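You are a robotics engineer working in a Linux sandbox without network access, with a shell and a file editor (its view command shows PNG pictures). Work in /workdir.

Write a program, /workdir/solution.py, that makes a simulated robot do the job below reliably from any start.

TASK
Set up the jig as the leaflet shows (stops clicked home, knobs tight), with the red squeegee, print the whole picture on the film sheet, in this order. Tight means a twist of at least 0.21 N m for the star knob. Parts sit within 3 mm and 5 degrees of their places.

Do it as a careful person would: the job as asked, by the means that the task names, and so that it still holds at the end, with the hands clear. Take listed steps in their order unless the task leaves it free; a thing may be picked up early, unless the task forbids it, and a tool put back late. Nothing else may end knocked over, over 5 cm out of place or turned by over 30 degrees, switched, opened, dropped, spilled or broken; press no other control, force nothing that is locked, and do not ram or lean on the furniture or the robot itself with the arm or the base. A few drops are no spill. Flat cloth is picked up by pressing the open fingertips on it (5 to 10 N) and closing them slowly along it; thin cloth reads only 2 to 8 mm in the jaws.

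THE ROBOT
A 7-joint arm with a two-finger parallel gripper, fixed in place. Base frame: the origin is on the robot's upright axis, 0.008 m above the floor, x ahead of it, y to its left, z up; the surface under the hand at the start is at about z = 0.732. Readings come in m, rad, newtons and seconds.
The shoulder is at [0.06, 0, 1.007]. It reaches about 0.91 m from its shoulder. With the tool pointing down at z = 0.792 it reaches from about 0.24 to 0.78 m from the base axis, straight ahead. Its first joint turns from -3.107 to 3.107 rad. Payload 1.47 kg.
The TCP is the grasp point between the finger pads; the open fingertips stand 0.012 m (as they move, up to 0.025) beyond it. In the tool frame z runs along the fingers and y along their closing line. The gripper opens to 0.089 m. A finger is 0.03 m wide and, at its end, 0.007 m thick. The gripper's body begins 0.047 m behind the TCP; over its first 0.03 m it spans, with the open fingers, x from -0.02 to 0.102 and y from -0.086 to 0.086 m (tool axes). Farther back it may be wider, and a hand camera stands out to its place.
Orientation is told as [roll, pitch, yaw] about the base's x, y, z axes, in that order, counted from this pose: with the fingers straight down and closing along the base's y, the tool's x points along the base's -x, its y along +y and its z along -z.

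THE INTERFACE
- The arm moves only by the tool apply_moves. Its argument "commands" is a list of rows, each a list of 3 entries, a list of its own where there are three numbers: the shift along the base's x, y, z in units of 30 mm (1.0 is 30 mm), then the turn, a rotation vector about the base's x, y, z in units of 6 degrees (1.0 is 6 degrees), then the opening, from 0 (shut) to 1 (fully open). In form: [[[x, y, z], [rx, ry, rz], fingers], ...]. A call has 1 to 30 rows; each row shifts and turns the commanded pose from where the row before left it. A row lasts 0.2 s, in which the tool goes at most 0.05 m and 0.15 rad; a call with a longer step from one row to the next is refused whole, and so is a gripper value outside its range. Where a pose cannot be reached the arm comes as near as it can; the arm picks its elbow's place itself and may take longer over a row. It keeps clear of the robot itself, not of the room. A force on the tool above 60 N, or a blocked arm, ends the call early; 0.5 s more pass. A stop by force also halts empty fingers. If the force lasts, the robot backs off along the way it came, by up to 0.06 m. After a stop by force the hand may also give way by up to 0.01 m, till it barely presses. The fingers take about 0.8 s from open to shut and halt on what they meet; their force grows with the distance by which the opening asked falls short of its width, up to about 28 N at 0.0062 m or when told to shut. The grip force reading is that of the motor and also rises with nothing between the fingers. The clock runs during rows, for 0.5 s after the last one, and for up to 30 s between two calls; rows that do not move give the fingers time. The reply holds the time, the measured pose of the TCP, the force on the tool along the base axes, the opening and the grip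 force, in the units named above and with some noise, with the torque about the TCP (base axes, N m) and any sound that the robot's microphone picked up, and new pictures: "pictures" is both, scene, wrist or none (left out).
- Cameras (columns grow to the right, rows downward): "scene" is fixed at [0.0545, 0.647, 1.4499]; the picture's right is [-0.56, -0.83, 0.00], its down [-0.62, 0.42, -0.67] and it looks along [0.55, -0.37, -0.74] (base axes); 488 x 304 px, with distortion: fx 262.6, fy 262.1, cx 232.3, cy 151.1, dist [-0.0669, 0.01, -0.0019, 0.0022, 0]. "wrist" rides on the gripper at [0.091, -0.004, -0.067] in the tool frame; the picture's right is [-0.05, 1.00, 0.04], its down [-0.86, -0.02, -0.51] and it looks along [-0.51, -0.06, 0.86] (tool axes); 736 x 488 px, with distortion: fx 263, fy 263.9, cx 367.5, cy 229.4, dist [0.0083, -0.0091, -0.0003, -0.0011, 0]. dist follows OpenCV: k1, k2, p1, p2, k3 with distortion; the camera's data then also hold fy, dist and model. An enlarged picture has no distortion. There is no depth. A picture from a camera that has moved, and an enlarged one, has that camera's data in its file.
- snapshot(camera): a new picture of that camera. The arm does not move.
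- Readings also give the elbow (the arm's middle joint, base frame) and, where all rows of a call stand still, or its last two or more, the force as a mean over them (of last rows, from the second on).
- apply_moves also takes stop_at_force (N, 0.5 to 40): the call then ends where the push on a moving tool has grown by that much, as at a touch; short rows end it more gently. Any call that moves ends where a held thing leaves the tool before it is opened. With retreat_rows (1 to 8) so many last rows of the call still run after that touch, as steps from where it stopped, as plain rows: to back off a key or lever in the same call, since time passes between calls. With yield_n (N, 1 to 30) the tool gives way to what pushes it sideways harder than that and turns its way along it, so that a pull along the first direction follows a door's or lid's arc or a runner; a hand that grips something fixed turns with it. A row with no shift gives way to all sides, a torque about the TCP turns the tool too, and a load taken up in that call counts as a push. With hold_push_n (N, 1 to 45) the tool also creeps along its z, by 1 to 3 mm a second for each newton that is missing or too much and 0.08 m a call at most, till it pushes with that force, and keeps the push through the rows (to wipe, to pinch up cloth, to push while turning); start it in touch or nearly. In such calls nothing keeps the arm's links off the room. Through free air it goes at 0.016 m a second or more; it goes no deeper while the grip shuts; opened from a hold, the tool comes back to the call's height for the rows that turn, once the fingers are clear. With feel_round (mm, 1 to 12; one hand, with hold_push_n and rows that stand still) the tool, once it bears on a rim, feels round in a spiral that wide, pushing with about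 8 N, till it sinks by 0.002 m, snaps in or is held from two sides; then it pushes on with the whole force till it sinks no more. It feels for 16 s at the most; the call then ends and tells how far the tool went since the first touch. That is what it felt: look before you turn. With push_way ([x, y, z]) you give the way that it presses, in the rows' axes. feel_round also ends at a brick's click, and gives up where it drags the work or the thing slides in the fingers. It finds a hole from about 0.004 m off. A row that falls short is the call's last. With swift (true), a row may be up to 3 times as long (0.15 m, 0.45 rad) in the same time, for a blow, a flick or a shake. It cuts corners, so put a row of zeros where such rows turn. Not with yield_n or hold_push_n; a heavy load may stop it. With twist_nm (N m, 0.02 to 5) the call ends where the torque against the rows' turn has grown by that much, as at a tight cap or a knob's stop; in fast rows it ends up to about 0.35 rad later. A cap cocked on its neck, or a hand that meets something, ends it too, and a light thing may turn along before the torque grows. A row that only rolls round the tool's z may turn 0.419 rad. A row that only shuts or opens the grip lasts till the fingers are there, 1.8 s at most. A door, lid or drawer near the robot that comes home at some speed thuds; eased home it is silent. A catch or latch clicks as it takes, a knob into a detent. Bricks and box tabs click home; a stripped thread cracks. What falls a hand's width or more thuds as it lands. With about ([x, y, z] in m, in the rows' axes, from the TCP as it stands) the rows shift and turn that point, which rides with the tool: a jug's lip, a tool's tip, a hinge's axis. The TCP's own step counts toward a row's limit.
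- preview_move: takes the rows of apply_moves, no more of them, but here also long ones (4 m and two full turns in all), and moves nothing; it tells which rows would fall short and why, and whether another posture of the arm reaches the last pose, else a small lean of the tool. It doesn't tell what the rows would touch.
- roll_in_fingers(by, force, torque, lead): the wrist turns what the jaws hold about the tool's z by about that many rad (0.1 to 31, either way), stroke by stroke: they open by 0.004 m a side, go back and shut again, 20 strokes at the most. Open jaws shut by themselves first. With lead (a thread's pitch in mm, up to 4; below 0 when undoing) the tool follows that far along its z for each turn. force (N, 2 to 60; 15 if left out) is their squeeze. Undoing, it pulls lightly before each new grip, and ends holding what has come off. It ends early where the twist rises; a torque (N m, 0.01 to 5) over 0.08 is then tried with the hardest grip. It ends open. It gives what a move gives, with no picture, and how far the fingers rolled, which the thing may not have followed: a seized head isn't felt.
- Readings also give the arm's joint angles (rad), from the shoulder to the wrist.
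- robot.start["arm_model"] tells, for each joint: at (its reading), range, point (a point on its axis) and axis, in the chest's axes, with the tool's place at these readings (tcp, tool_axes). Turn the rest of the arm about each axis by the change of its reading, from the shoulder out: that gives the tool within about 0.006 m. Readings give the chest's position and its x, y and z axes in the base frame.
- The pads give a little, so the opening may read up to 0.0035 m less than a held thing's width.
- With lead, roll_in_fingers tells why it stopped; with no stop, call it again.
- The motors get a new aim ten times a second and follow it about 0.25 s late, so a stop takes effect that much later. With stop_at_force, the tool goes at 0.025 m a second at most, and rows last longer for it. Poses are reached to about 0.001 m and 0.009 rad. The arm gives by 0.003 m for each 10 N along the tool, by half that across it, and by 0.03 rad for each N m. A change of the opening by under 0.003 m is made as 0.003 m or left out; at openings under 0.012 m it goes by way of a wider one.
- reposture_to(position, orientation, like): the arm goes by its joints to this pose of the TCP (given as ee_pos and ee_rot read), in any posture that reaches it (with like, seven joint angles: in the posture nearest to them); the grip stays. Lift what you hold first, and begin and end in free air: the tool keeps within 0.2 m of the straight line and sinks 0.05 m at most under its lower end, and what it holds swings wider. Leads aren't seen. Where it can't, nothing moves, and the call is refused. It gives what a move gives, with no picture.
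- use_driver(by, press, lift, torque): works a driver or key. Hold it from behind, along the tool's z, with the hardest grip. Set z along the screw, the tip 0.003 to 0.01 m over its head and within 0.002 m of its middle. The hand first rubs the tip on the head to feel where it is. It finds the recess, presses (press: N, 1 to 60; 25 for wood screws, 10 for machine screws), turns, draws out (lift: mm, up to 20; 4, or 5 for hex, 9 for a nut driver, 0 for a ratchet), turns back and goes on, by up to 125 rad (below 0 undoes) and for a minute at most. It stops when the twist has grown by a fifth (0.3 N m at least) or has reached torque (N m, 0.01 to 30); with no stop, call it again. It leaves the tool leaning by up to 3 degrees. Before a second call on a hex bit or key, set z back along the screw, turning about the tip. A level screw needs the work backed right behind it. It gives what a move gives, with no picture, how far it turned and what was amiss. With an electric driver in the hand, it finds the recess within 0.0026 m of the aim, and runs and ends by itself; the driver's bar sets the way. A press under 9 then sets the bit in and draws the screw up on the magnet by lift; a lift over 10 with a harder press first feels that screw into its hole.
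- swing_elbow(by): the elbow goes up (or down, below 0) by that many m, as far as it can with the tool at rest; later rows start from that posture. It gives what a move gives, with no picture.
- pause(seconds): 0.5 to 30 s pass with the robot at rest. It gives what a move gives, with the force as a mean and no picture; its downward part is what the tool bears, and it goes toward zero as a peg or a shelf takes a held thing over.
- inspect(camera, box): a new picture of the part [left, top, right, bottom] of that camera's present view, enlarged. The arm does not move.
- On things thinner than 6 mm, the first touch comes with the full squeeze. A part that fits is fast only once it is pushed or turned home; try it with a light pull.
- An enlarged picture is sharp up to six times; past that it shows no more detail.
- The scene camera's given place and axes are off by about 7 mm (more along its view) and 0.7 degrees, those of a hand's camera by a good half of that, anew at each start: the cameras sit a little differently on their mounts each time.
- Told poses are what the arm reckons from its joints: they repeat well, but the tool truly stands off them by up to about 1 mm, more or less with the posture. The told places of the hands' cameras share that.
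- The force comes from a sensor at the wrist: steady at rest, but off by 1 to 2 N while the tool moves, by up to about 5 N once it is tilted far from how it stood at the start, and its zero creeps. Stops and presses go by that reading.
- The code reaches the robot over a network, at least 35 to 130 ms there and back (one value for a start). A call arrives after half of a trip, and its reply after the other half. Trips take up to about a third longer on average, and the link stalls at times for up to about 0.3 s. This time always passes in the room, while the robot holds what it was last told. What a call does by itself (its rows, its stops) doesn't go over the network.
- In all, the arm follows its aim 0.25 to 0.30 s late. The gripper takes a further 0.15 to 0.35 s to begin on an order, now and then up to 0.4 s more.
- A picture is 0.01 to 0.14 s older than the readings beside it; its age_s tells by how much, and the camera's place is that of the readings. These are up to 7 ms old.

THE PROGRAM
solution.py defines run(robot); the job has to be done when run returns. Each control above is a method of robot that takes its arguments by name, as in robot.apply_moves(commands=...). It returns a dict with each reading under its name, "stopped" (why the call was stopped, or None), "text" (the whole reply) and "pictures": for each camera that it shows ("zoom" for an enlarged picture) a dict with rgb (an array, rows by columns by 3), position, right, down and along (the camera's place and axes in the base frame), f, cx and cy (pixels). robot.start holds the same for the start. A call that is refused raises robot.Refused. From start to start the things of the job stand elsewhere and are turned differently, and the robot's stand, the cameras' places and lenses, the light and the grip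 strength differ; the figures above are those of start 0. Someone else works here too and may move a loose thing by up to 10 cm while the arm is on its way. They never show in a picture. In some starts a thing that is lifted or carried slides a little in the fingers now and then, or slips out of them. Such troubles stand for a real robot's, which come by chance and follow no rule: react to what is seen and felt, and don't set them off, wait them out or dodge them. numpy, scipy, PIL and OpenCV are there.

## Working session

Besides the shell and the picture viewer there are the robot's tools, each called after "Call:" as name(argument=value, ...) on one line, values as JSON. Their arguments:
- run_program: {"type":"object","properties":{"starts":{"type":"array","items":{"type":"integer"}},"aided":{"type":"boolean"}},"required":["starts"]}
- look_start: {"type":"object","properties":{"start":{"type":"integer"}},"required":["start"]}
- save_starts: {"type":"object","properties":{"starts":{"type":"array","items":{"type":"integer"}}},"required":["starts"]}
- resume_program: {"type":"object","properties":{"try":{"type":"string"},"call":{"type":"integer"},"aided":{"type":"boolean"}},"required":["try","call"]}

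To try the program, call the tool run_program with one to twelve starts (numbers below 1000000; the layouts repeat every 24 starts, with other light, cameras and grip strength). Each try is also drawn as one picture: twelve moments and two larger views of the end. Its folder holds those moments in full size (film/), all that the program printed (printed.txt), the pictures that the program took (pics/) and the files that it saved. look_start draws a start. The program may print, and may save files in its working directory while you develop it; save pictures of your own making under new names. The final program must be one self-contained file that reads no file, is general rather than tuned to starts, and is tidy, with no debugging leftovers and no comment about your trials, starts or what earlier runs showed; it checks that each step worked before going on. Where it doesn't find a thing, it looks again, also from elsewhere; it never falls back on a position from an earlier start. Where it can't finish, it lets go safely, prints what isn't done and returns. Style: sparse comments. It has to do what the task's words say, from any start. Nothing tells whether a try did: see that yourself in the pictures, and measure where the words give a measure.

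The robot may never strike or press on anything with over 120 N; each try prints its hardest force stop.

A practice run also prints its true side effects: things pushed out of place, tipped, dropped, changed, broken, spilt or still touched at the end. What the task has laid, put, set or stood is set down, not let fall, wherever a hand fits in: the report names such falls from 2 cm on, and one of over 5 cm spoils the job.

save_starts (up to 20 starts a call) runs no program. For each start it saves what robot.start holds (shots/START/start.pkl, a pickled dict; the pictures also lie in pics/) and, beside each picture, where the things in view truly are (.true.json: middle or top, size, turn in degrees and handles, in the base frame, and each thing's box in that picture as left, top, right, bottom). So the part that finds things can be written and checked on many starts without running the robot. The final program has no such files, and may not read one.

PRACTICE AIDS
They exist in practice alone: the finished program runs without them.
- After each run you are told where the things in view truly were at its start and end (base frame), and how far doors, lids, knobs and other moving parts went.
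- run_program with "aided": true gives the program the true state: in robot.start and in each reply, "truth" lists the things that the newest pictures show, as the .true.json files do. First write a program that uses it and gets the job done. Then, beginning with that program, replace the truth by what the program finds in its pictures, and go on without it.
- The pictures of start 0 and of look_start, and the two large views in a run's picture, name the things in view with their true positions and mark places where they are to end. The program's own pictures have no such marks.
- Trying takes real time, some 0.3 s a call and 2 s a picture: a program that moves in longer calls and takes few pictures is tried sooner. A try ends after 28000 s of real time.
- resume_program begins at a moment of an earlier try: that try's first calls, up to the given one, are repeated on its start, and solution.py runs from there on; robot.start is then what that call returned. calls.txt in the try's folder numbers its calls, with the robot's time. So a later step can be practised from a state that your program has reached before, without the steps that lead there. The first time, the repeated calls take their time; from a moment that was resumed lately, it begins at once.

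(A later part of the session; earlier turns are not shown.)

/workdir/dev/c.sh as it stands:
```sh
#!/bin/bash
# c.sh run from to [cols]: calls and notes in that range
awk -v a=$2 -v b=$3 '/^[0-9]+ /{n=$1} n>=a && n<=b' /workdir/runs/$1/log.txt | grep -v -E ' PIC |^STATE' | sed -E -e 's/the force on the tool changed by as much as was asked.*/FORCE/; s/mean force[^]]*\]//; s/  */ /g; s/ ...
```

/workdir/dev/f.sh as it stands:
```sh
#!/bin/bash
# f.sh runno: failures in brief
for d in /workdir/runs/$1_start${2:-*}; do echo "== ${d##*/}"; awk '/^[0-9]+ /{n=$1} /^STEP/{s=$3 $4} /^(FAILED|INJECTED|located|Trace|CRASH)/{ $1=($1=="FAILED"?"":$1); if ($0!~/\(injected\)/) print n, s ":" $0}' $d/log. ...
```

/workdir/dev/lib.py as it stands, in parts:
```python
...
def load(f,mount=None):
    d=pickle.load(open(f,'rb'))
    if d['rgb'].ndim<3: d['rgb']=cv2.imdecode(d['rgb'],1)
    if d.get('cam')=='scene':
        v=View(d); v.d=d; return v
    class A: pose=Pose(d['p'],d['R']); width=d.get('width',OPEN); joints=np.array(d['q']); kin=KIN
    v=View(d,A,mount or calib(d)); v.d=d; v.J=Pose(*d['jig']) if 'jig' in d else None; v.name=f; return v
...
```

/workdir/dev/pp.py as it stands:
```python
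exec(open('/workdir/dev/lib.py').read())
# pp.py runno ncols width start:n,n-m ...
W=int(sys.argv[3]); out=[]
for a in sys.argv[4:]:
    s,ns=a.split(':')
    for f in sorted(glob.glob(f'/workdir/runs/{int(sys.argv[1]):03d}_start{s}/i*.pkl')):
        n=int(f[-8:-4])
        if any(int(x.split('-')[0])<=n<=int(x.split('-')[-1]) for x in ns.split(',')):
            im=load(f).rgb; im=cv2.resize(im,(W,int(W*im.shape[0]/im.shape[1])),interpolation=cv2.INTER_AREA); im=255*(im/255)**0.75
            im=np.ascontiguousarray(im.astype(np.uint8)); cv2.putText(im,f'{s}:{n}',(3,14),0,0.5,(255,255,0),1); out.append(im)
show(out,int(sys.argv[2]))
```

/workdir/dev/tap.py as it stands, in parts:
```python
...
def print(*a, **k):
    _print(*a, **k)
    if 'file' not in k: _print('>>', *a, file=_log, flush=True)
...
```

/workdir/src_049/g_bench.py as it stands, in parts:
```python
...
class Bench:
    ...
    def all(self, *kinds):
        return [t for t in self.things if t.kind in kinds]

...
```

Call:
run_program(starts=[122,126,127,128,129,132,133,134,135,136,138,139], aided=true)

```text
start 122: the program ran to its end; ended at 1635 s after 524 calls; force stops 0; side effects: none; picture: runs/050_start122/film.png
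truly, at the start (base frame, m): teal printing screen middle [0.537, 0.339, 0.751], turned 39.0 degrees; brass spacer middle [0.492, -0.337, 0.752], turned -46.0 degrees; brass spacer middle [0.381, -0.273, 0.752], turned 173.0 degrees; brass spacer middle [0.656, -0.199, 0.752], turned -76.0 degrees; clamp bar middle [0.383, -0.445, 0.743], turned -102.0 degrees; clamp bar middle [0.33, -0.59, 0.743], turned -149.0 degrees; register stop middle [0.452, -0.288, 0.746], turned 80.0 degrees; register stop middle [0.63, -0.278, 0.746], turned -53.0 degrees; register stop middle [0.343, -0.356, 0.746], turned -103.0 degrees; star knob middle [0.314, -0.302, 0.751], turned 97.0 degrees; star knob middle [0.506, -0.283, 0.751], turned 164.0 degrees; star knob middle [0.293, -0.237, 0.751], turned -121.0 degrees; star knob middle [0.683, -0.422, 0.751], turned -139.0 degrees; red squeegee middle [0.562, -0.377, 0.795], turned -95.0 degrees; film sheet middle [0.436, -0.065, 0.757], its own corners [[0.333, 0.029, 0.756], [0.319, -0.14, 0.757], [0.538, -0.159, 0.756], [0.553, 0.01, 0.757]], 100% lying open
truly, at the end (base frame, m): teal printing screen middle [0.443, -0.065, 0.771], turned -95.0 degrees; clamp bar middle [0.456, 0.062, 0.788], turned -95.0 degrees; clamp bar middle [0.433, -0.192, 0.788], turned -95.0 degrees; register stop middle [0.602, -0.019, 0.767], turned -70.0 degrees; register stop middle [0.591, -0.138, 0.767], turned 19.0 degrees; star knob middle [0.517, -0.199, 0.805], turned 89.0 degrees; star knob middle [0.37, 0.068, 0.805], turned 83.0 degrees; star knob middle [0.539, 0.054, 0.805], turned -100.0 degrees; star knob middle [0.348, -0.185, 0.805], turned -100.0 degrees; red squeegee middle [0.562, -0.377, 0.795], turned -95.0 degrees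; film sheet middle [0.436, -0.065, 0.757], its own corners [[0.333, 0.029, 0.756], [0.319, -0.14, 0.757], [0.538, -0.159, 0.756], [0.553, 0.01, 0.757]], 100% lying open; leaflet middle [0.835, -0.124, 0.871], turned -106.0 degrees
The jig is set up and the picture is printed.

start 126: the program ran to its end; ended at 1614 s after 542 calls; force stops 0; side effects: none; picture: runs/050_start126/film.png
truly, at the start (base frame, m): teal printing screen middle [0.474, 0.391, 0.751], turned 92.0 degrees; brass spacer middle [0.6, -0.122, 0.752], turned -104.0 degrees; brass spacer middle [0.229, 0.086, 0.752], turned 111.0 degrees; brass spacer middle [0.629, -0.373, 0.752], turned -102.0 degrees; brass spacer middle [0.383, -0.2, 0.752], turned -53.0 degrees; clamp bar middle [0.321, -0.361, 0.743], turned 88.0 degrees; clamp bar middle [0.415, -0.542, 0.743], turned -84.0 degrees; register stop middle [0.411, -0.293, 0.747], turned -44.0 degrees; register stop middle [0.612, -0.083, 0.747], turned 12.0 degrees; register stop middle [0.447, -0.292, 0.747], turned -67.0 degrees; star knob middle [0.627, 0.003, 0.752], turned -125.0 degrees; star knob middle [0.317, -0.214, 0.752], turned 21.0 degrees; star knob middle [0.365, -0.152, 0.752], turned -156.0 degrees; star knob middle [0.467, -0.163, 0.752], turned 166.0 degrees; red squeegee middle [0.53, -0.271, 0.796], turned -93.0 degrees; film sheet middle [0.392, 0.037, 0.757], its own corners [[0.287, 0.127, 0.757], [0.278, -0.043, 0.757], [0.498, -0.054, 0.757], [0.506, 0.116, 0.757]], 100% lying open
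truly, at the end (base frame, m): teal printing screen middle [0.401, 0.036, 0.771], turned -93.0 degrees; clamp bar middle [0.408, 0.163, 0.788], turned 87.0 degrees; clamp bar middle [0.395, -0.091, 0.788], turned -93.0 degrees; register stop middle [0.55, -0.031, 0.768], turned 21.0 degrees; register stop middle [0.557, 0.089, 0.768], turned -25.0 degrees; star knob middle [0.322, 0.167, 0.806], turned -96.0 degrees; star knob middle [0.309, -0.086, 0.806], turned 21.0 degrees; star knob middle [0.491, 0.159, 0.806], turned -64.0 degrees; star knob middle [0.479, -0.095, 0.806], turned 41.0 degrees; red squeegee middle [0.53, -0.271, 0.796], turned -93.0 degrees; film sheet middle [0.392, 0.037, 0.757], its own corners [[0.287, 0.127, 0.757], [0.278, -0.043, 0.757], [0.498, -0.054, 0.757], [0.506, 0.116, 0.757]], 100% lying open; leaflet middle [0.783, -0.041, 0.873], turned -101.0 degrees
The jig is set up and the picture is printed.

start 127: the program ran to its end; ended at 2228 s after 945 calls; force stops 0; side effects: none; picture: runs/050_start127/film.png
truly, at the start (base frame, m): teal printing screen middle [0.198, 0.696, 0.745], turned 118.0 degrees; brass spacer middle [0.646, 0.14, 0.746], turned -58.0 degrees; brass spacer middle [0.685, 0.385, 0.746], turned 111.0 degrees; brass spacer middle [0.532, 0.076, 0.746], turned 137.0 degrees; brass spacer middle [0.537, 0.275, 0.746], turned -93.0 degrees; clamp bar middle [0.663, 0.049, 0.737], turned -35.0 degrees; clamp bar middle [0.79, 0.061, 0.737], turned -45.0 degrees; register stop middle [0.444, 0.092, 0.74], turned -156.0 degrees; register stop middle [0.582, 0.09, 0.74], turned -81.0 degrees; register stop middle [0.207, 0.311, 0.74], turned 143.0 degrees; star knob middle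 [0.574, 0.308, 0.745], turned 96.0 degrees; star knob middle [0.56, 0.172, 0.745], turned 79.0 degrees; star knob middle [0.814, 0.27, 0.745], turned 111.0 degrees; star knob middle [0.464, 0.186, 0.745], turned 106.0 degrees; red squeegee middle [0.692, 0.273, 0.789], turned -44.0 degrees; film sheet middle [0.37, 0.372, 0.75], its own corners [[0.233, 0.352, 0.75], [0.355, 0.234, 0.75], [0.508, 0.392, 0.75], [0.386, 0.51, 0.75]], 100% lying open
truly, at the end (base frame, m): teal printing screen middle [0.369, 0.37, 0.765], turned -43.0 degrees; brass spacer middle [0.408, 0.228, 0.764], turned -104.0 degrees; brass spacer middle [0.527, 0.351, 0.764], turned 94.0 degrees; clamp bar middle [0.284, 0.466, 0.781], turned -44.0 degrees; clamp bar middle [0.467, 0.29, 0.781], turned -44.0 degrees; register stop middle [0.44, 0.53, 0.761], turned 123.0 degrees; register stop middle [0.526, 0.446, 0.761], turned -101.0 degrees; star knob middle [0.226, 0.405, 0.799], turned 10.0 degrees; star knob middle [0.526, 0.35, 0.799], turned 77.0 degrees; star knob middle [0.408, 0.228, 0.799], turned 167.0 degrees; star knob middle [0.344, 0.527, 0.799], turned 164.0 degrees; red squeegee middle [0.524, 0.174, 0.807], turned 142.0 degrees; film sheet middle [0.37, 0.372, 0.75], its own corners [[0.233, 0.352, 0.75], [0.355, 0.234, 0.75], [0.508, 0.392, 0.75], [0.386, 0.51, 0.75]], 100% lying open
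Not done (the lip did not reach the mesh): print

start 128: the program ran to its end; ended at 1821 s after 979 calls; force stops 0; side effects: none; picture: runs/050_start128/film.png
truly, at the start (base frame, m): teal printing screen middle [0.157, 0.604, 0.762], turned -10.0 degrees; brass spacer middle [0.503, 0.119, 0.763], turned 90.0 degrees; brass spacer middle [0.492, 0.174, 0.763], turned 7.0 degrees; brass spacer middle [0.588, 0.163, 0.763], turned -83.0 degrees; brass spacer middle [0.623, 0.226, 0.763], turned -149.0 degrees; clamp bar middle [0.647, 0.063, 0.754], turned -51.0 degrees; clamp bar middle [0.725, 0.008, 0.754], turned -68.0 degrees; register stop middle [0.663, 0.233, 0.757], turned -154.0 degrees; register stop middle [0.803, -0.035, 0.757], turned 97.0 degrees; register stop middle [0.53, 0.203, 0.757], turned -69.0 degrees; star knob middle [0.604, 0.422, 0.762], turned -73.0 degrees; star knob middle [0.594, 0.471, 0.762], turned -173.0 degrees; star knob middle [0.732, 0.312, 0.762], turned 147.0 degrees; star knob middle [0.404, 0.105, 0.762], turned 53.0 degrees; red squeegee middle [0.712, 0.241, 0.806], turned -45.0 degrees; film sheet middle [0.391, 0.343, 0.767], its own corners [[0.253, 0.324, 0.767], [0.374, 0.205, 0.767], [0.529, 0.362, 0.767], [0.407, 0.481, 0.767]], 100% lying open
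truly, at the end (base frame, m): teal printing screen middle [0.397, 0.349, 0.782], turned -45.0 degrees; brass spacer middle [0.547, 0.32, 0.781], turned 46.0 degrees; brass spacer middle [0.365, 0.499, 0.781], turned 142.0 degrees; brass spacer middle [0.246, 0.378, 0.781], turned 166.0 degrees; clamp bar middle [0.647, 0.063, 0.754], turned -51.0 degrees; clamp bar middle [0.725, 0.008, 0.754], turned -68.0 degrees; register stop middle [0.461, 0.5, 0.778], turned -43.0 degrees; register stop middle [0.308, 0.435, 0.778], turned 75.0 degrees; register stop middle [0.547, 0.416, 0.778], turned -71.0 degrees; star knob middle [0.604, 0.422, 0.762], turned -73.0 degrees; star knob middle [0.594, 0.471, 0.762], turned -173.0 degrees; star knob middle [0.732, 0.312, 0.762], turned 147.0 degrees; star knob middle [0.404, 0.105, 0.762], turned 53.0 degrees; red squeegee middle [0.712, 0.241, 0.806], turned -45.0 degrees; film sheet middle [0.391, 0.343, 0.767], its own corners [[0.253, 0.324, 0.767], [0.374, 0.205, 0.767], [0.529, 0.362, 0.767], [0.407, 0.481, 0.767]], 100% lying open; leaflet middle [0.703, 0.593, 0.889], turned -41.0 degrees
Not done (no spacer is clearly seen): spacer 4, bar 1, bar 2, screen at its stops, knob 1, knob 2, knob 3, knob 4, print

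start 129: the program ran to its end; ended at 538 s after 387 calls; force stops 0; side effects: none; picture: runs/050_start129/film.png
truly, at the start (base frame, m): teal printing screen middle [0.476, 0.335, 0.762], turned -165.0 degrees; brass spacer middle [0.253, -0.28, 0.763], turned 32.0 degrees; brass spacer middle [0.376, -0.326, 0.763], turned -34.0 degrees; brass spacer middle [0.462, -0.33, 0.763], turned 93.0 degrees; brass spacer middle [0.632, -0.171, 0.763], turned -160.0 degrees; clamp bar middle [0.349, -0.457, 0.754], turned -97.0 degrees; clamp bar middle [0.353, -0.534, 0.754], turned -98.0 degrees; register stop middle [0.473, -0.266, 0.758], turned -127.0 degrees; register stop middle [0.26, -0.585, 0.758], turned 16.0 degrees; register stop middle [0.461, -0.372, 0.758], turned -158.0 degrees; star knob middle [0.632, -0.467, 0.763], turned -152.0 degrees; star knob middle [0.308, -0.388, 0.763], turned -27.0 degrees; star knob middle [0.401, -0.593, 0.763], turned 65.0 degrees; star knob middle [0.623, -0.415, 0.763], turned 107.0 degrees; red squeegee middle [0.528, -0.392, 0.807], turned -95.0 degrees; film sheet middle [0.399, -0.081, 0.768], its own corners [[0.297, 0.013, 0.768], [0.283, -0.156, 0.768], [0.502, -0.174, 0.768], [0.516, -0.005, 0.768]], 100% lying open
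truly, at the end (base frame, m): teal printing screen middle [0.476, 0.335, 0.762], turned -165.0 degrees; brass spacer middle [0.253, -0.28, 0.763], turned 32.0 degrees; brass spacer middle [0.376, -0.326, 0.763], turned -34.0 degrees; brass spacer middle [0.462, -0.33, 0.763], turned 93.0 degrees; brass spacer middle [0.632, -0.171, 0.763], turned -160.0 degrees; clamp bar middle [0.349, -0.457, 0.754], turned -97.0 degrees; clamp bar middle [0.353, -0.534, 0.754], turned -98.0 degrees; register stop middle [0.473, -0.266, 0.758], turned -127.0 degrees; register stop middle [0.565, -0.034, 0.779], turned -5.0 degrees; register stop middle [0.461, -0.372, 0.758], turned -158.0 degrees; star knob middle [0.632, -0.467, 0.763], turned -152.0 degrees; star knob middle [0.308, -0.388, 0.763], turned -27.0 degrees; star knob middle [0.401, -0.593, 0.763], turned 65.0 degrees; star knob middle [0.623, -0.415, 0.763], turned 107.0 degrees; red squeegee middle [0.528, -0.392, 0.807], turned -95.0 degrees; film sheet middle [0.399, -0.081, 0.768], its own corners [[0.297, 0.013, 0.768], [0.283, -0.156, 0.768], [0.502, -0.174, 0.768], [0.516, -0.005, 0.768]], 100% lying open
Not done (no stop is clearly seen): stop 2, stop 3, screen, spacer 1, spacer 2, spacer 3, spacer 4, bar 1, bar 2, screen at its stops, knob 1, knob 2, knob 3, knob 4, print

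start 132: the program ran to its end; ended at 1537 s after 536 calls; force stops 0; side effects: none; picture: runs/050_start132/film.png
truly, at the start (base frame, m): teal printing screen middle [0.399, 0.47, 0.758], turned -85.0 degrees; brass spacer middle [0.417, -0.184, 0.759], turned 38.0 degrees; brass spacer middle [0.547, -0.053, 0.759], turned 115.0 degrees; brass spacer middle [0.649, -0.067, 0.759], turned -138.0 degrees; brass spacer middle [0.467, -0.15, 0.759], turned 77.0 degrees; clamp bar middle [0.448, -0.271, 0.75], turned -93.0 degrees; clamp bar middle [0.47, -0.408, 0.75], turned 107.0 degrees; register stop middle [0.279, 0.17, 0.753], turned 132.0 degrees; register stop middle [0.332, -0.209, 0.753], turned -35.0 degrees; register stop middle [0.529, -0.193, 0.753], turned 118.0 degrees; star knob middle [0.386, -0.138, 0.758], turned 90.0 degrees; star knob middle [0.342, -0.081, 0.758], turned -15.0 degrees; star knob middle [0.736, -0.054, 0.758], turned 171.0 degrees; star knob middle [0.457, -0.109, 0.758], turned 144.0 degrees; red squeegee middle [0.618, -0.162, 0.802], turned -86.0 degrees; film sheet middle [0.444, 0.127, 0.764], its own corners [[0.328, 0.204, 0.764], [0.34, 0.034, 0.764], [0.56, 0.05, 0.764], [0.548, 0.219, 0.764]], 100% lying open
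truly, at the end (base frame, m): teal printing screen middle [0.452, 0.127, 0.778], turned -86.0 degrees; clamp bar middle [0.443, 0.254, 0.795], turned -86.0 degrees; clamp bar middle [0.462, 0.001, 0.795], turned 94.0 degrees; register stop middle [0.609, 0.078, 0.774], turned 92.0 degrees; register stop middle [0.601, 0.198, 0.774], turned -55.0 degrees; star knob middle [0.546, 0.007, 0.812], turned 122.0 degrees; star knob middle [0.528, 0.26, 0.812], turned -28.0 degrees; star knob middle [0.376, -0.005, 0.812], turned 177.0 degrees; star knob middle [0.358, 0.248, 0.812], turned 92.0 degrees; red squeegee middle [0.618, -0.161, 0.802], turned -86.0 degrees; film sheet middle [0.444, 0.127, 0.764], its own corners [[0.328, 0.204, 0.764], [0.34, 0.034, 0.764], [0.56, 0.05, 0.764], [0.548, 0.219, 0.764]], 100% lying open; leaflet middle [0.792, 0.244, 0.884], turned -80.0 degrees
The jig is set up and the picture is printed.

start 133: the program ran to its end; ended at 1509 s after 500 calls; force stops 0; side effects: none; picture: runs/050_start133/film.png
truly, at the start (base frame, m): teal printing screen middle [0.466, 0.387, 0.747], turned -160.0 degrees; brass spacer middle [0.61, -0.377, 0.748], turned -87.0 degrees; brass spacer middle [0.654, -0.232, 0.748], turned 169.0 degrees; brass spacer middle [0.502, -0.442, 0.748], turned 21.0 degrees; brass spacer middle [0.468, -0.317, 0.748], turned 33.0 degrees; clamp bar middle [0.363, -0.374, 0.739], turned -89.0 degrees; clamp bar middle [0.355, -0.517, 0.739], turned 64.0 degrees; register stop middle [0.316, -0.286, 0.742], turned 31.0 degrees; register stop middle [0.293, -0.209, 0.742], turned -175.0 degrees; register stop middle [0.248, -0.319, 0.742], turned 57.0 degrees; star knob middle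 [0.449, -0.198, 0.747], turned 103.0 degrees; star knob middle [0.359, -0.236, 0.747], turned -70.0 degrees; star knob middle [0.463, -0.27, 0.747], turned 174.0 degrees; star knob middle [0.635, -0.095, 0.747], turned -85.0 degrees; red squeegee middle [0.55, -0.292, 0.791], turned -94.0 degrees; film sheet middle [0.42, 0.019, 0.753], its own corners [[0.317, 0.112, 0.752], [0.304, -0.058, 0.753], [0.523, -0.075, 0.752], [0.537, 0.095, 0.753]], 100% lying open
truly, at the end (base frame, m): teal printing screen middle [0.428, 0.018, 0.767], turned -94.0 degrees; clamp bar middle [0.438, 0.145, 0.784], turned -94.0 degrees; clamp bar middle [0.419, -0.109, 0.784], turned 86.0 degrees; register stop middle [0.586, 0.066, 0.763], turned -36.0 degrees; register stop middle [0.577, -0.054, 0.763], turned 20.0 degrees; star knob middle [0.523, 0.138, 0.801], turned 23.0 degrees; star knob middle [0.503, -0.115, 0.801], turned -67.0 degrees; star knob middle [0.334, -0.102, 0.801], turned -152.0 degrees; star knob middle [0.354, 0.151, 0.801], turned -36.0 degrees; red squeegee middle [0.55, -0.293, 0.791], turned -95.0 degrees; film sheet middle [0.42, 0.019, 0.753], its own corners [[0.317, 0.112, 0.752], [0.304, -0.058, 0.753], [0.523, -0.075, 0.752], [0.537, 0.095, 0.753]], 100% lying open; leaflet middle [0.837, -0.053, 0.873], turned -90.0 degrees
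The jig is set up and the picture is printed.

start 134: the program ran to its end; ended at 1471 s after 515 calls; force stops 0; side effects: none; picture: runs/050_start134/film.png
truly, at the start (base frame, m): teal printing screen middle [0.475, 0.517, 0.761], turned -11.0 degrees; brass spacer middle [0.419, -0.106, 0.762], turned -72.0 degrees; brass spacer middle [0.451, -0.311, 0.762], turned -16.0 degrees; brass spacer middle [0.313, -0.059, 0.762], turned 15.0 degrees; brass spacer middle [0.308, -0.336, 0.762], turned 71.0 degrees; clamp bar middle [0.376, -0.201, 0.753], turned -113.0 degrees; clamp bar middle [0.536, -0.358, 0.753], turned -85.0 degrees; register stop middle [0.465, -0.11, 0.756], turned -167.0 degrees; register stop middle [0.621, 0.026, 0.756], turned -81.0 degrees; star knob middle [0.548, -0.071, 0.761], turned 20.0 degrees; star knob middle [0.713, -0.131, 0.761], turned -52.0 degrees; star knob middle [0.272, -0.073, 0.761], turned 61.0 degrees; star knob middle [0.509, -0.136, 0.761], turned -96.0 degrees; red squeegee middle [0.579, -0.174, 0.805], turned -90.0 degrees; film sheet middle [0.427, 0.127, 0.766], its own corners [[0.317, 0.212, 0.766], [0.317, 0.042, 0.766], [0.537, 0.042, 0.766], [0.537, 0.212, 0.766]], 100% lying open
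truly, at the end (base frame, m): teal printing screen middle [0.435, 0.127, 0.781], turned -90.0 degrees; brass spacer middle [0.52, 0.0, 0.78], turned -16.0 degrees; brass spacer middle [0.349, -0.001, 0.78], turned 41.0 degrees; clamp bar middle [0.436, 0.254, 0.798], turned -90.0 degrees; clamp bar middle [0.434, 0.0, 0.798], turned -90.0 degrees; register stop middle [0.588, 0.066, 0.777], turned 84.0 degrees; star knob middle [0.52, 0.254, 0.815], turned 88.0 degrees; star knob middle [0.35, 0.0, 0.815], turned -64.0 degrees; star knob middle [0.52, 0.0, 0.815], turned 111.0 degrees; star knob middle [0.35, 0.254, 0.815], turned 107.0 degrees; red squeegee middle [0.579, -0.174, 0.805], turned -90.0 degrees; film sheet middle [0.427, 0.127, 0.766], its own corners [[0.317, 0.212, 0.766], [0.317, 0.042, 0.766], [0.537, 0.042, 0.766], [0.537, 0.212, 0.766]], 100% lying open
Not done (no clear way): knob 4, print

start 135: the program ran to its end; ended at 1686 s after 589 calls; force stops 0; side effects: none; picture: runs/050_start135/film.png
truly, at the start (base frame, m): teal printing screen middle [0.434, 0.433, 0.748], turned -73.0 degrees; brass spacer middle [0.743, -0.181, 0.749], turned 108.0 degrees; brass spacer middle [0.357, -0.209, 0.749], turned 122.0 degrees; brass spacer middle [0.494, -0.237, 0.749], turned 127.0 degrees; clamp bar middle [0.452, -0.301, 0.74], turned -87.0 degrees; clamp bar middle [0.455, -0.403, 0.74], turned -100.0 degrees; register stop middle [0.679, 0.028, 0.743], turned 60.0 degrees; register stop middle [0.555, -0.177, 0.743], turned -80.0 degrees; register stop middle [0.491, -0.129, 0.743], turned 98.0 degrees; star knob middle [0.359, -0.446, 0.748], turned 54.0 degrees; star knob middle [0.817, -0.176,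 0.748], turned -32.0 degrees; star knob middle [0.676, -0.035, 0.748], turned -71.0 degrees; red squeegee middle [0.64, -0.216, 0.792], turned -84.0 degrees; film sheet middle [0.457, 0.067, 0.754], its own corners [[0.339, 0.141, 0.754], [0.357, -0.028, 0.754], [0.575, -0.006, 0.754], [0.558, 0.163, 0.754]], 100% lying open
truly, at the end (base frame, m): teal printing screen middle [0.466, 0.068, 0.768], turned -84.0 degrees; clamp bar middle [0.453, 0.194, 0.785], turned -84.0 degrees; clamp bar middle [0.479, -0.059, 0.785], turned -84.0 degrees; register stop middle [0.624, 0.024, 0.764], turned 105.0 degrees; register stop middle [0.612, 0.143, 0.764], turned -65.0 degrees; star knob middle [0.368, 0.186, 0.802], turned 147.0 degrees; star knob middle [0.394, -0.067, 0.802], turned -86.0 degrees; star knob middle [0.563, -0.05, 0.802], turned 65.0 degrees; star knob middle [0.537, 0.203, 0.802], turned -57.0 degrees; red squeegee middle [0.639, -0.214, 0.792], turned -84.0 degrees; film sheet middle [0.457, 0.067, 0.754], its own corners [[0.339, 0.141, 0.754], [0.357, -0.028, 0.754], [0.575, -0.006, 0.754], [0.558, 0.163, 0.754]], 100% lying open; leaflet middle [0.822, 0.208, 0.859], turned -74.0 degrees
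The jig is set up and the picture is printed.

start 136: the program ran to its end; ended at 1474 s after 500 calls; force stops 0; side effects: none; picture: runs/050_start136/film.png
truly, at the start (base frame, m): teal printing screen middle [0.463, 0.589, 0.753], turned -69.0 degrees; brass spacer middle [0.707, -0.092, 0.754], turned -171.0 degrees; brass spacer middle [0.329, -0.021, 0.754], turned 3.0 degrees; brass spacer middle [0.591, -0.09, 0.754], turned -88.0 degrees; brass spacer middle [0.401, -0.006, 0.754], turned -159.0 degrees; clamp bar middle [0.445, -0.122, 0.745], turned -98.0 degrees; clamp bar middle [0.461, -0.213, 0.745], turned -88.0 degrees; register stop middle [0.486, 0.031, 0.748], turned -66.0 degrees; register stop middle [0.367, -0.045, 0.748], turned 40.0 degrees; register stop middle [0.371, -0.281, 0.748], turned -96.0 degrees; star knob middle [0.663, 0.1, 0.753], turned 103.0 degrees; star knob middle [0.537, 0.007, 0.753], turned -15.0 degrees; star knob middle [0.408, 0.039, 0.753], turned 166.0 degrees; star knob middle [0.63, -0.238, 0.753], turned -115.0 degrees; red squeegee middle [0.636, -0.027, 0.797], turned -87.0 degrees; film sheet middle [0.47, 0.266, 0.759], its own corners [[0.356, 0.346, 0.759], [0.364, 0.176, 0.759], [0.584, 0.186, 0.759], [0.576, 0.356, 0.759]], 100% lying open
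truly, at the end (base frame, m): teal printing screen middle [0.478, 0.267, 0.773], turned -87.0 degrees; clamp bar middle [0.473, 0.394, 0.79], turned -87.0 degrees; clamp bar middle [0.484, 0.139, 0.79], turned -87.0 degrees; register stop middle [0.628, 0.333, 0.769], turned -118.0 degrees; register stop middle [0.634, 0.213, 0.769], turned -117.0 degrees; star knob middle [0.387, 0.389, 0.807], turned 50.0 degrees; star knob middle [0.569, 0.143, 0.807], turned -29.0 degrees; star knob middle [0.557, 0.397, 0.807], turned -148.0 degrees; star knob middle [0.399, 0.136, 0.807], turned -116.0 degrees; red squeegee middle [0.637, -0.027, 0.797], turned -87.0 degrees; film sheet middle [0.47, 0.266, 0.759], its own corners [[0.356, 0.346, 0.759], [0.364, 0.176, 0.759], [0.584, 0.186, 0.759], [0.576, 0.356, 0.759]], 100% lying open; leaflet middle [0.831, 0.412, 0.876], turned -70.0 degrees
The jig is set up and the picture is printed.

start 138: the program ran to its end; ended at 1602 s after 543 calls; force stops 0; side effects: none; picture: runs/050_start138/film.png
truly, at the start (base frame, m): teal printing screen middle [0.064, 0.729, 0.743], turned 153.0 degrees; brass spacer middle [0.538, 0.314, 0.744], turned -43.0 degrees; brass spacer middle [0.45, 0.253, 0.744], turned 91.0 degrees; brass spacer middle [0.64, 0.247, 0.744], turned 8.0 degrees; brass spacer middle [0.337, 0.202, 0.744], turned 81.0 degrees; clamp bar middle [0.517, 0.176, 0.735], turned -44.0 degrees; clamp bar middle [0.58, 0.096, 0.735], turned -52.0 degrees; register stop middle [0.596, 0.417, 0.739], turned 111.0 degrees; register stop middle [0.208, 0.222, 0.739], turned 154.0 degrees; register stop middle [0.449, 0.541, 0.739], turned 96.0 degrees; star knob middle [0.71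, 0.11, 0.744], turned 139.0 degrees; star knob middle [0.696, 0.043, 0.744], turned 149.0 degrees; star knob middle [0.711, 0.234, 0.744], turned 175.0 degrees; star knob middle [0.502, 0.254, 0.744], turned -97.0 degrees; red squeegee middle [0.602, 0.339, 0.788], turned -41.0 degrees; film sheet middle [0.275, 0.418, 0.749], its own corners [[0.139, 0.39, 0.749], [0.268, 0.279, 0.749], [0.411, 0.446, 0.749], [0.282, 0.557, 0.749]], 100% lying open
truly, at the end (base frame, m): teal printing screen middle [0.281, 0.424, 0.763], turned -40.0 degrees; clamp bar middle [0.184, 0.507, 0.78], turned -41.0 degrees; clamp bar middle [0.376, 0.341, 0.78], turned -40.0 degrees; register stop middle [0.335, 0.579, 0.759], turned 16.0 degrees; register stop middle [0.426, 0.501, 0.759], turned -38.0 degrees; star knob middle [0.432, 0.406, 0.798], turned 160.0 degrees; star knob middle [0.321, 0.277, 0.798], turned 109.0 degrees; star knob middle [0.129, 0.442, 0.798], turned -102.0 degrees; star knob middle [0.239, 0.571, 0.798], turned -70.0 degrees; red squeegee middle [0.603, 0.339, 0.788], turned -41.0 degrees; film sheet middle [0.275, 0.418, 0.749], its own corners [[0.139, 0.39, 0.749], [0.268, 0.279, 0.749], [0.411, 0.446, 0.749], [0.282, 0.557, 0.749]], 100% lying open; leaflet middle [0.6, 0.626, 0.869], turned -42.0 degrees
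The jig is set up and the picture is printed.

start 139: the program ran to its end; ended at 1580 s after 558 calls; force stops 0; side effects: none; picture: runs/050_start139/film.png
truly, at the start (base frame, m): teal printing screen middle [0.218, 0.663, 0.75], turned 137.0 degrees; brass spacer middle [0.521, 0.143, 0.751], turned 136.0 degrees; brass spacer middle [0.472, -0.014, 0.751], turned 130.0 degrees; brass spacer middle [0.592, 0.078, 0.751], turned 110.0 degrees; brass spacer middle [0.351, 0.13, 0.751], turned 3.0 degrees; clamp bar middle [0.626, 0.015, 0.742], turned 127.0 degrees; clamp bar middle [0.821, -0.083, 0.742], turned 129.0 degrees; register stop middle [0.478, 0.057, 0.746], turned -35.0 degrees; register stop middle [0.762, 0.249, 0.746], turned 14.0 degrees; register stop middle [0.696, -0.067, 0.746], turned -162.0 degrees; star knob middle [0.533, 0.067, 0.751], turned -107.0 degrees; star knob middle [0.57, 0.131, 0.751], turned -110.0 degrees; star knob middle [0.581, 0.229, 0.751], turned -149.0 degrees; star knob middle [0.814, 0.118, 0.751], turned 112.0 degrees; red squeegee middle [0.717, 0.181, 0.795], turned -50.0 degrees; film sheet middle [0.408, 0.313, 0.756], its own corners [[0.269, 0.308, 0.756], [0.378, 0.178, 0.756], [0.547, 0.319, 0.756], [0.438, 0.449, 0.756]], 100% lying open
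truly, at the end (base frame, m): teal printing screen middle [0.414, 0.319, 0.77], turned -50.0 degrees; clamp bar middle [0.334, 0.416, 0.787], turned 130.0 degrees; clamp bar middle [0.495, 0.221, 0.787], turned -50.0 degrees; register stop middle [0.57, 0.371, 0.767], turned 160.0 degrees; register stop middle [0.494, 0.463, 0.767], turned -53.0 degrees; star knob middle [0.561, 0.275, 0.805], turned -109.0 degrees; star knob middle [0.267, 0.362, 0.805], turned -81.0 degrees; star knob middle [0.398, 0.471, 0.805], turned 102.0 degrees; star knob middle [0.43, 0.167, 0.805], turned 95.0 degrees; red squeegee middle [0.718, 0.181, 0.795], turned -50.0 degrees; film sheet middle [0.408, 0.313, 0.756], its own corners [[0.269, 0.308, 0.756], [0.378, 0.178, 0.756], [0.547, 0.319, 0.756], [0.438, 0.449, 0.756]], 100% lying open; leaflet middle [0.674, 0.517, 0.872], turned -36.0 degrees
The jig is set up and the picture is printed.
```

```bash
cd /workdir; dev/f.sh 050 | cut -c1-700
```

```text
== 050_start122

== 050_start126

== 050_start127
159 stop3: the stop is not where it was | 376 bar2: SLIP | 394 bar2:located bar 0.95 3 [ 61. -519. -13.] [ 0. -0.01 1. ]  [-0.2 0.5 -0. ] tilt 0 | 455 knob1: SLIP | 634 print: the lip did not reach the mesh (+2) | 708 print: the squeegee is not where it was | 731 print: the lip did not reach the mesh | 767 print:located squeegee 0.89 5 [ 0. -247. -1.] [ 0.97 -0.01 0.25]  [-0.9 -0.8 -0.8] tilt 165 | 806 print: the lip did not reach the mesh (+4)
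== 050_start128
290 spacer4: the spacer is not at its place | 374 spacer4: no spacer is clearly seen (+8)
== 050_start129
116 stop2: no stop is clearly seen (+9)
== 050_start132
335 knob1: the knob is not where it was
== 050_start133

== 050_start134
473 knob4: no clear way (+9)
== 050_start135
234 spacer3: SLIP | 417 knob2: the knob is not where it was
== 050_start136

== 050_start138

== 050_start139
465 knob4: the knob is not where it was
```

```bash
cd /workdir && dev/c.sh 050_start127 612 640 170 | grep -v "hover"; grep -E "^fit squee|^slid|stroke/press" runs/050_start127/log.txt | sed -E 's/ q \[[^]]*\]//; s/ r \[[^]]*\]//' | sed -n '12,30p' | cut -c1-170;  python3 dev/pp.py 050 2 500 127:635-636
```

```text
bare 0.7603
fit squeegee 0.81 1.0 [0. 0. 0.] 0.0 T jig [-1. 0.1 -0.3] tilt 90
620 1746s take/travel/glide reposture_to p [145.3 -300.2 119.1] F [0.9 -0.4 -0.7] w88.8 g0.0
621 1748s take/travel/jaws n1 p [145.7 -299.5 118.4] F [0.8 -0.3 -0.9] w36.3 g0.0 
622 1749s take/travel/climb n2 p [145.7 -299.5 118.5] F [0.7 -0.3 -0.9] w36.3 g0.0 
fit squeegee 0.91 1.0 [-0.2 -0.7 0.] 0.0 T jig [-0.4 0.4 -0.3] tilt 90
624 1752s take/through n9 stop_at=6 p [145.1 -299.8 81.9] F [0.8 -0.6 -0.8] w36.3 g0.0
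625 1753s take/jaws n1 p [145.1 -299.8 81.9] F [0.8 -0.4 -1.] w21.9 g27.5 
626 1755s stroke/carry/travel/climb n4 p [145.3 -299.9 156.5] F [0.8 -0.6 -2.9] w21.9 g27.8
627 1757s stroke/carry/travel/glide reposture_to p [107.4 0.2 155.6] F [1.1 -0.4 -3.9] w21.9 g27.9
628 1758s stroke/carry/travel/climb n2 p [107.7 0.2 137.2] F [0.8 -0.2 -2.7] w21.9 g28.3
fit squeegee 0.98 0.87 [-0.3 0.4 -6.2] 0.0 T tool [0. -0.1 1.5] tilt 90
slid 0.0062 T tool [-0.4 -0.1 7.6] tilt 90
630 1759s stroke/carry/travel/climb n2 p [107.4 0.3 151.8] F [0.8 -0.2 -3.] w21.9 g27.7
631 1760s stroke/carry/travel/glide reposture_to p [108.3 -0.3 152.2] F [1.1 -0.2 -3.1] w21.9 g28.0
632 1761s stroke/carry/travel/climb n2 p [108.4 -0.3 143.7] F [1. -0.4 -2.9] w21.9 g27.5
fit squeegee 0.98 0.89 [-0.1 -0.1 -0.3] 0.0 T tool [0.3 -0.2 0.7] tilt 90
slid 0.0003 T tool [0.2 -0.1 1.] tilt 90
634 1763s stroke/press/through n13 stop_at=5 p [108.8 -0.4 126.1] F [1.2 -0.2 -2.4] w21.9 g28.1 stopped in row 7: FORCE
FAILED print_picture the lip did not reach the mesh
637 1764s jaws n1 p [108.5 -0.4 126.4] F [0.8 -0.3 -2.6] w21.9 g27.9 
638 1766s rise/through n3 p [108.5 -0.4 126.4] F [1.1 -0.2 -2.9] w21.9 g28.3 
639 1768s put_aside/set_down/carry/travel/climb n3 p [108. -0.2 155.8] F [1.1 -0.2 -3.] w21.9 g28.0
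640 1770s put_aside/set_down/carry/travel/glide reposture_to p [146.1 -298.4 156.3] F [0.8 -0.2 -3.] w21.9 g28.5
fit squeegee 0.97 0.89 [-0.  -0.5 -0.2] 0.0 TRUE-off tool [-0.4  0.2  0.6] tilt 90
slid 0.00044821553829697114 TRUE-off tool [-0.   0.5  0.9] tilt 90
fit squeegee 0.8 1.0 [0.2 0.1 0. ] 0.01 TRUE-off jig [ 0.2  0.1 -0.3] tilt 90
fit squeegee 0.91 1.0 [-0.3 -0.3  0. ] 0.0 TRUE-off jig [ 0.6  0.1 -0.3] tilt 90
fit squeegee 0.96 0.87 [ 0.  -0.1  1.4] 0.0 TRUE-off tool [ 0.2 -0.   1.1] tilt 90
slid 0.0015114332973245757 TRUE-off tool [ 0.2  0.  -0.3] tilt 90
661 1802s print_picture/stroke/press/through  command=13 stop_at=5 p [107.6   0.3 118. ] F [ 0.9 -0.2 -2.2] T [0.07 0.17 0.01] w21.9 g27.8 stopped in row 7: the force on 
fit squeegee 0.97 0.88 [-0.  -0.4  0.8] 0.0 TRUE-off tool [-0.7 -0.4  1. ] tilt 90
slid 0.0009709182078806034 TRUE-off tool [-0.5 -0.1  0.2] tilt 90
fit squeegee 0.8 1.0 [ 1.  -0.9  0. ] 0.01 TRUE-off jig [-1.3  0.1 -0.3] tilt 90
fit squeegee 0.95 1.0 [-0.9 -0.1  0. ] 0.0 TRUE-off jig [-0.6 -0.5 -0.3] tilt 90
fit squeegee 0.97 0.87 [0.2 0.1 0.7] 0.0 TRUE-off tool [-0.1  0.4  1.4] tilt 91
slid 0.0010852066449803458 TRUE-off tool [-0.   0.1  0.7] tilt 91
688 1839s print_picture/stroke/press/through  command=13 stop_at=5 p [107.5  -0.1 118.3] F [ 1.2  0.1 -2.7] T [-0.02  0.16  0.  ] w21.9 g28.2 stopped in row 7: the force 
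fit squeegee 0.97 0.87 [ 0.2 -0.3  0.6] 0.0 TRUE-off tool [0.1 0.7 1.1] tilt 90
slid 0.0009730580640163928 TRUE-off tool [0.5 0.8 0.5] tilt 90
fit squeegee 0.58 1.0 [-8.4  8.6  0. ] 0.02 TRUE-off jig [-0.1 -7.7 20.7] tilt 90
fit squeegee 0.37 1.0 [ 1.4 -1.7  0. ] 0.0 TRUE-off jig [ 0.2 -5.5 20.7] tilt 90
fit squeegee 0.71 1.0 [-6.4 -3.   0. ] 0.14 TRUE-off jig [  6.6 -10.2  20.7] tilt 90
```

View /workdir/v/a.png

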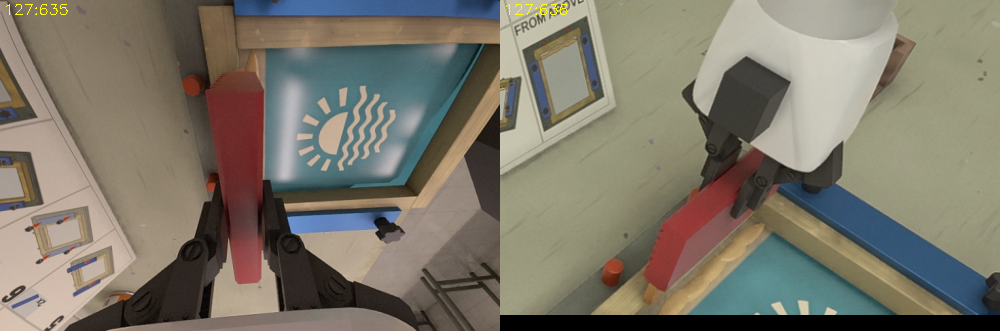

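```bash
cd /workdir && cat > dev/track.py <<'EOF'
# track.py run name from to : true pose (jig frame) of things whose name has that word, when it changes
import pickle,glob,numpy as np,sys
run,name,a,b=sys.argv[1:5]; seen=[]
for f in sorted(glob.glob(f'/workdir/runs/{run}/i*.pkl')):
    n=int(f[-8:-4])
    if not int(a)<=n<=int(b): continue
    d=pickle.load(open(f,'rb')); p,R=d['jig']
    for t in d['truth'] or []:
        if name in t['name']:
            c=((np.array(t['centre'])-p)@R*1000).round()
            if all(np.abs(c-s).max()>1.5 for s in seen): seen.append(c); print(n,d['who'][-24:],c,t['tilt'])
EOF
python3 dev/track.py 050_start127 screen 400 640; dev/c.sh 050_start127 452 500 130 | grep -v "travel/climb\|travel/jaws\|hover" | head -36
```

```text
400 t/put_bar/find/look_down [-0. -0. 15.] 0
456 snap [-11.  -1.  15.] 0
452 918s rise/through n5 p [84.4 126.1 101.6] F [-0. -0.4 -0.1] w32.1 g0.0 
454 924s poke/travel/glide/glide reposture_to p [27.5 8.8 32.1] F [9.5 -9.9 31.9] w31.2 g6.6
455 925s poke/travel/glide/glide reposture_to p [26.1 22.9 38.8] F [0.4 0.6 3.] w32.4 g0.0 stopped: the held thing left the tool; 
strayed 0.78
FAILED fit_knob the arm did not arrive (the held thing left the tool; the commanded pose is now the measured one)
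458 926s jaws n1 p [23.4 22.5 33.2] F [0.3 -0.6 0.] w32.4 g0.0 
459 928s rise/through n6 p [23.6 23. 93.4] F [0.3 -0.6 0.2] w32.4 g0.0 
sits knob 0.9 0.0009 T jig [0.1 0.3 -6.3] tilt 0
464 937s travel/glide reposture_to p [85. 126.6 103.1] F [0.2 -0.6 -0.1] w88.8 g0.2
467 942s through n8 stop_at=6 p [84.8 126.6 73.1] F [0.1 -0.4 -0.1] w44.7 g0.0
468 990s screw roll_in_fingers by=31 lead=1.0 torque=0.3 p [84.1 126.9 72.1] F [0.4 -0.4 -0.1] w44.1 g0.0 fingers rolled: 9.285 st
469 992s rise/through n5 p [83.5 126.9 102.1] F [0.3 -0.6 0.] w44.1 g0.1 
471 994s poke/travel/glide reposture_to p [84.7 126.4 117.2] F [0.5 -0.2 -0.2] w44.1 g0.1
474 1000s press/through n16 stop_at=3 p [85.2 126.8 86.3] F [-0.2 -0.7 0.7] w0.0 g19.8 stopped in row 15: FORCE
475 1002s rise/through n4 p [84.9 126.8 106.3] F [0.3 -0.5 -0.1] w0.0 g20.2 
knob top -0.0005
STEP 13 knob 2
fit knob 0.95 z 1.0 [-0.1 -0.4 0.] T jig [-0.2 0.5 -0.3] tilt 0
hole 1.0462 TRUE-way 0.00
482 1016s mount/put_round/take/travel/glide reposture_to p [87.2 -191.4 111.4] F [0.3 -0.4 0.] w88.8 g0.1
fit knob 0.99 1.0 [0.3 0.5 0.] 0.0 T jig [-0.7 0.3 -0.3] tilt 0
486 1021s mount/put_round/take/through n9 stop_at=6 p [87.4 -191.1 13.3] F [0.1 -0.4 0.1] w43.2 g0.1
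487 1023s mount/put_round/take/jaws n1 p [87.4 -191.1 13.5] F [0.3 -0.4 0.1] w28.8 g27.6 
489 1029s mount/put_round/carry/travel/glide reposture_to p [-84.9 127.2 103.4] F [0.3 -0.4 -0.5] w28.8 g27.6
491 1032s mount/put_round/slip_on/press/through n8 stop_at=4 p [-84.9 127. 77.7] F [-2.5 0.7 -0.5] w28.8 g27.9 stopped in row 7: F
492 1049s mount/put_round/slip_on/push/through n3 hold_pu=6 feel_ro=4 p [-85.4 126.7 73.3] F [-0.4 -1.5 7.3] w28.8 g28.2 the tool 
slip_on -0.0012
slip_on -0.0012
493 1050s mount/put_round/slip_on/is_caught/through n3 p [-85.4 126.7 73.3] F [-1.7 1.8 7.4] w28.8 g27.9 
494 1052s mount/put_round/slip_on/is_caught/through n4 p [-85.5 126.8 73.3] F [1.1 -5.2 7.4] w28.8 g27.7 
495 1053s mount/put_round/slip_on/is_caught/through n1 p [-85.4 126.7 73.2] F [-0.6 -1.3 7.3] w28.8 g28.4
caught 0.1 7.5
496 1054s mount/put_round/release/jaws n1 p [-85.5 126.7 73.2] F [0.3 -0.4 -0.3] w37.5 g0.0 
497 1056s mount/put_round/release/rise/through n6 p [-87.6 126.6 113.9] F [0.3 -0.6 -0.3] w37.5 g0.2 
```

```bash
cd /workdir && grep -E "^45[1-5] " runs/050_start127/log.txt | sed -E 's/ F \[[^]]*\] T \[[^]]*\]//' | cut -c1-200; grep -E "^47[1-3] " runs/050_start134/log.txt | sed -E 's/ F \[[^]]*\] T \[[^]]*\]//' | cut -c1-200; sed -n '/^class Kinematics/,$p' src/a_core.py; grep -h strayed runs/0[45]*/log.txt | sort | uniq -c | sort -k3 | tail -5
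```

```text
451 915s fit_knob/screw roll_in_fingers by=31 lead=1.0 torque=0.3 p [ 83.9 127.   71.8] r [0.0, -0.002, 0.492] w32.4 g27.9 q [ 2.   1.4 -1.5  1.6  1.4  1.5  3.1] fingers rolled: 0.035 strokes: 5 stopp
452 918s fit_knob/rise/through  command=5 p [ 84.4 126.1 101.6] r [0.0, 0.0, 0.494] w32.1 g0.0 q [ 1.9  1.6 -1.8  1.5  1.6  1.8  3.1] mean force: [0.57, -0.24, -0.02]
453 921s fit_knob/poke/travel/climb  command=4 p [ 82.9 129.3 120.7] r [0.0, -0.002, 0.501] w32.1 g0.0 q [ 1.9  1.6 -1.8  1.5  1.6  1.8  3.1] out of reach, approached as far as the arm can: row 1 (row
454 924s fit_knob/poke/travel/glide/glide reposture_to  p [27.5  8.8 32.1] r [0.038, 0.405, 0.696] w31.2 g6.6 q [ 1.5  1.  -0.9  1.5  0.8  1.5  2.9]
455 925s fit_knob/poke/travel/glide/glide reposture_to  p [26.1 22.9 38.8] r [0.019, 0.326, 0.845] w32.4 g0.0 q [ 1.5  0.8 -0.8  1.6  0.6  1.3  2.8] stopped: the held thing left the tool; the commande
471 1405s fit_knob/screw roll_in_fingers by=31 lead=1.0 torque=0.3 p [ -85.1 -126.5   69.7] r [0.01, 0.007, -0.365] w43.6 g0.1 q [-1.3 -1.4  1.3  2.7  1.2  1.5  2.6] mean force: [-0.17, -0.96, -0.65] 
472 1444s fit_knob/screw roll_in_fingers by=31 lead=1.0 torque=0.3 p [ -84.9 -126.9   70.6] r [-0.018, -0.005, 3.077] w42.8 g0.2 q [-1.2 -1.   1.2  2.8  1.   1.2 -0.7] mean force: [0.3, -0.31, -0.58] 
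473 1445s fit_knob/rise/through  command=5 p [ -85.6 -127.1  101.2] r [-0.018, -0.003, 3.077] w42.8 g0.0 q [-1.1 -1.   1.1  2.7  0.9  1.3 -0.7] mean force: [0.17, -0.51, -0.57]
class Kinematics:
    def __init__(self, start):
        model = start["arm_model"]
        chest = Pose(start["chest position"], np.array(start["chest axes"]).T)
        self.at = np.array(model["at"])
        self.range = np.array(model["range"])
        self.range[1, 0] = -0.8  # Farther back, the elbow comes near to the robot's own frame.
        self.points = chest(model["point"])
        self.axes = unit(np.array(model["axis"]) @ chest.R.T)
        self.tool = chest * Pose(model["tcp"], np.array(model["tool_axes"]).T)
        self.shoulder = self.points[1]
        wrist = self.wrist(self.points, self.axes)
        self.length = sum(norm(np.cross(end - self.points[3], self.axes[3])) for end in (self.shoulder, wrist))
        self.hand_length, self.wrist_offset = -self.tool.local(wrist)[2], norm(self.tool.local(wrist)[:2])

    @staticmethod
    def wrist(points, axes):
        return points[4] + axes[4] * ((points[5] - points[4]) @ axes[4])

    def forward(self, q):
        turns = Rotation.from_rotvec(self.axes * (q - self.at)[:, None]).as_matrix()
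        R, t = np.eye(3), np.zeros(3)
        points, axes = np.empty((7, 3)), np.empty((7, 3))
        for i in range(7):
            points[i], axes[i] = R @ self.points[i] + t, R @ self.axes[i]
            R = R @ turns[i]
            t = points[i] - R @ self.points[i]
        return Pose(t, R) * self.tool, points, axes

    def bearing(self, p):
        return heading(p - self.shoulder)

    def radius(self, p):
        return norm((p - self.shoulder)[:2])

    def overreach(self, pose, margin):
        """By how much the wrist would be farther from the shoulder than the stretched arm has it, less the margin."""
        flange = pose.p - self.hand_length * pose.R[:, 2] - self.shoulder
        out = level(heading(flange))
        wrist = flange - self.wrist_offset * unit(out - (out @ pose.R[:, 2]) * pose.R[:, 2])
        return max(0.0, norm(wrist) - self.length + margin)

    def drawn_in(self, pose):
        return pose.shifted(-1.1 * self.overreach(pose, 0.005) * level(self.bearing(pose.p)))

    def solve(self, pose, margin=0.12, near=None):
        """Joint angles that reach the pose with room to spare, with the elbow up or near to given ones, or None."""
        bearing = self.bearing(pose.p - 0.247 * pose.R[:, 2])
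        q = vec(bearing, 0.2, 0, 1.7, 0, 1.2, wrap(bearing - tool_yaw(pose.R) + np.pi)) if near is None else near.copy()
        free = [0, 1, 3, 4, 5, 6]
        for _ in range(25):
            tool, points, axes = self.forward(q)
            error = np.r_[pose.p - tool.p, 0.3 * turn_of(pose.R @ tool.R.T)]
            if norm(error) < 1e-4:
                break
            J = np.c_[np.cross(axes, tool.p - points), 0.3 * axes].T[:, free]
            step = np.linalg.solve(J.T @ J + 1e-5 * np.eye(6), J.T @ error)
            q[free] += step * min(1.0, 0.5 / np.abs(step).max())
        else:
            return None
        if near is not None:
            return np.clip(q, self.range[:, 0] + margin, self.range[:, 1] - margin)
        q[6] = wrap(q[6])
        inside = np.all(q > self.range[:, 0] + margin) and np.all(q < self.range[:, 1] - margin)
        return q if inside else None


def tool_yaw(R):
    """The yaw that is left once the tool is turned the shortest way to point down."""
    axis = np.cross(R[:, 2], -UP)
    return heading((turn(unit(axis) * np.arctan2(norm(axis), -R[2, 2])) @ R @ TOOL_DOWN)[:, 0])
      1 strayed 1.4602437800977393
      1 strayed 1.5645147075528485
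      1 strayed 1.6138096996117526
      1 strayed 1.7575998522589984
      1 strayed 1.7883689589688578
```

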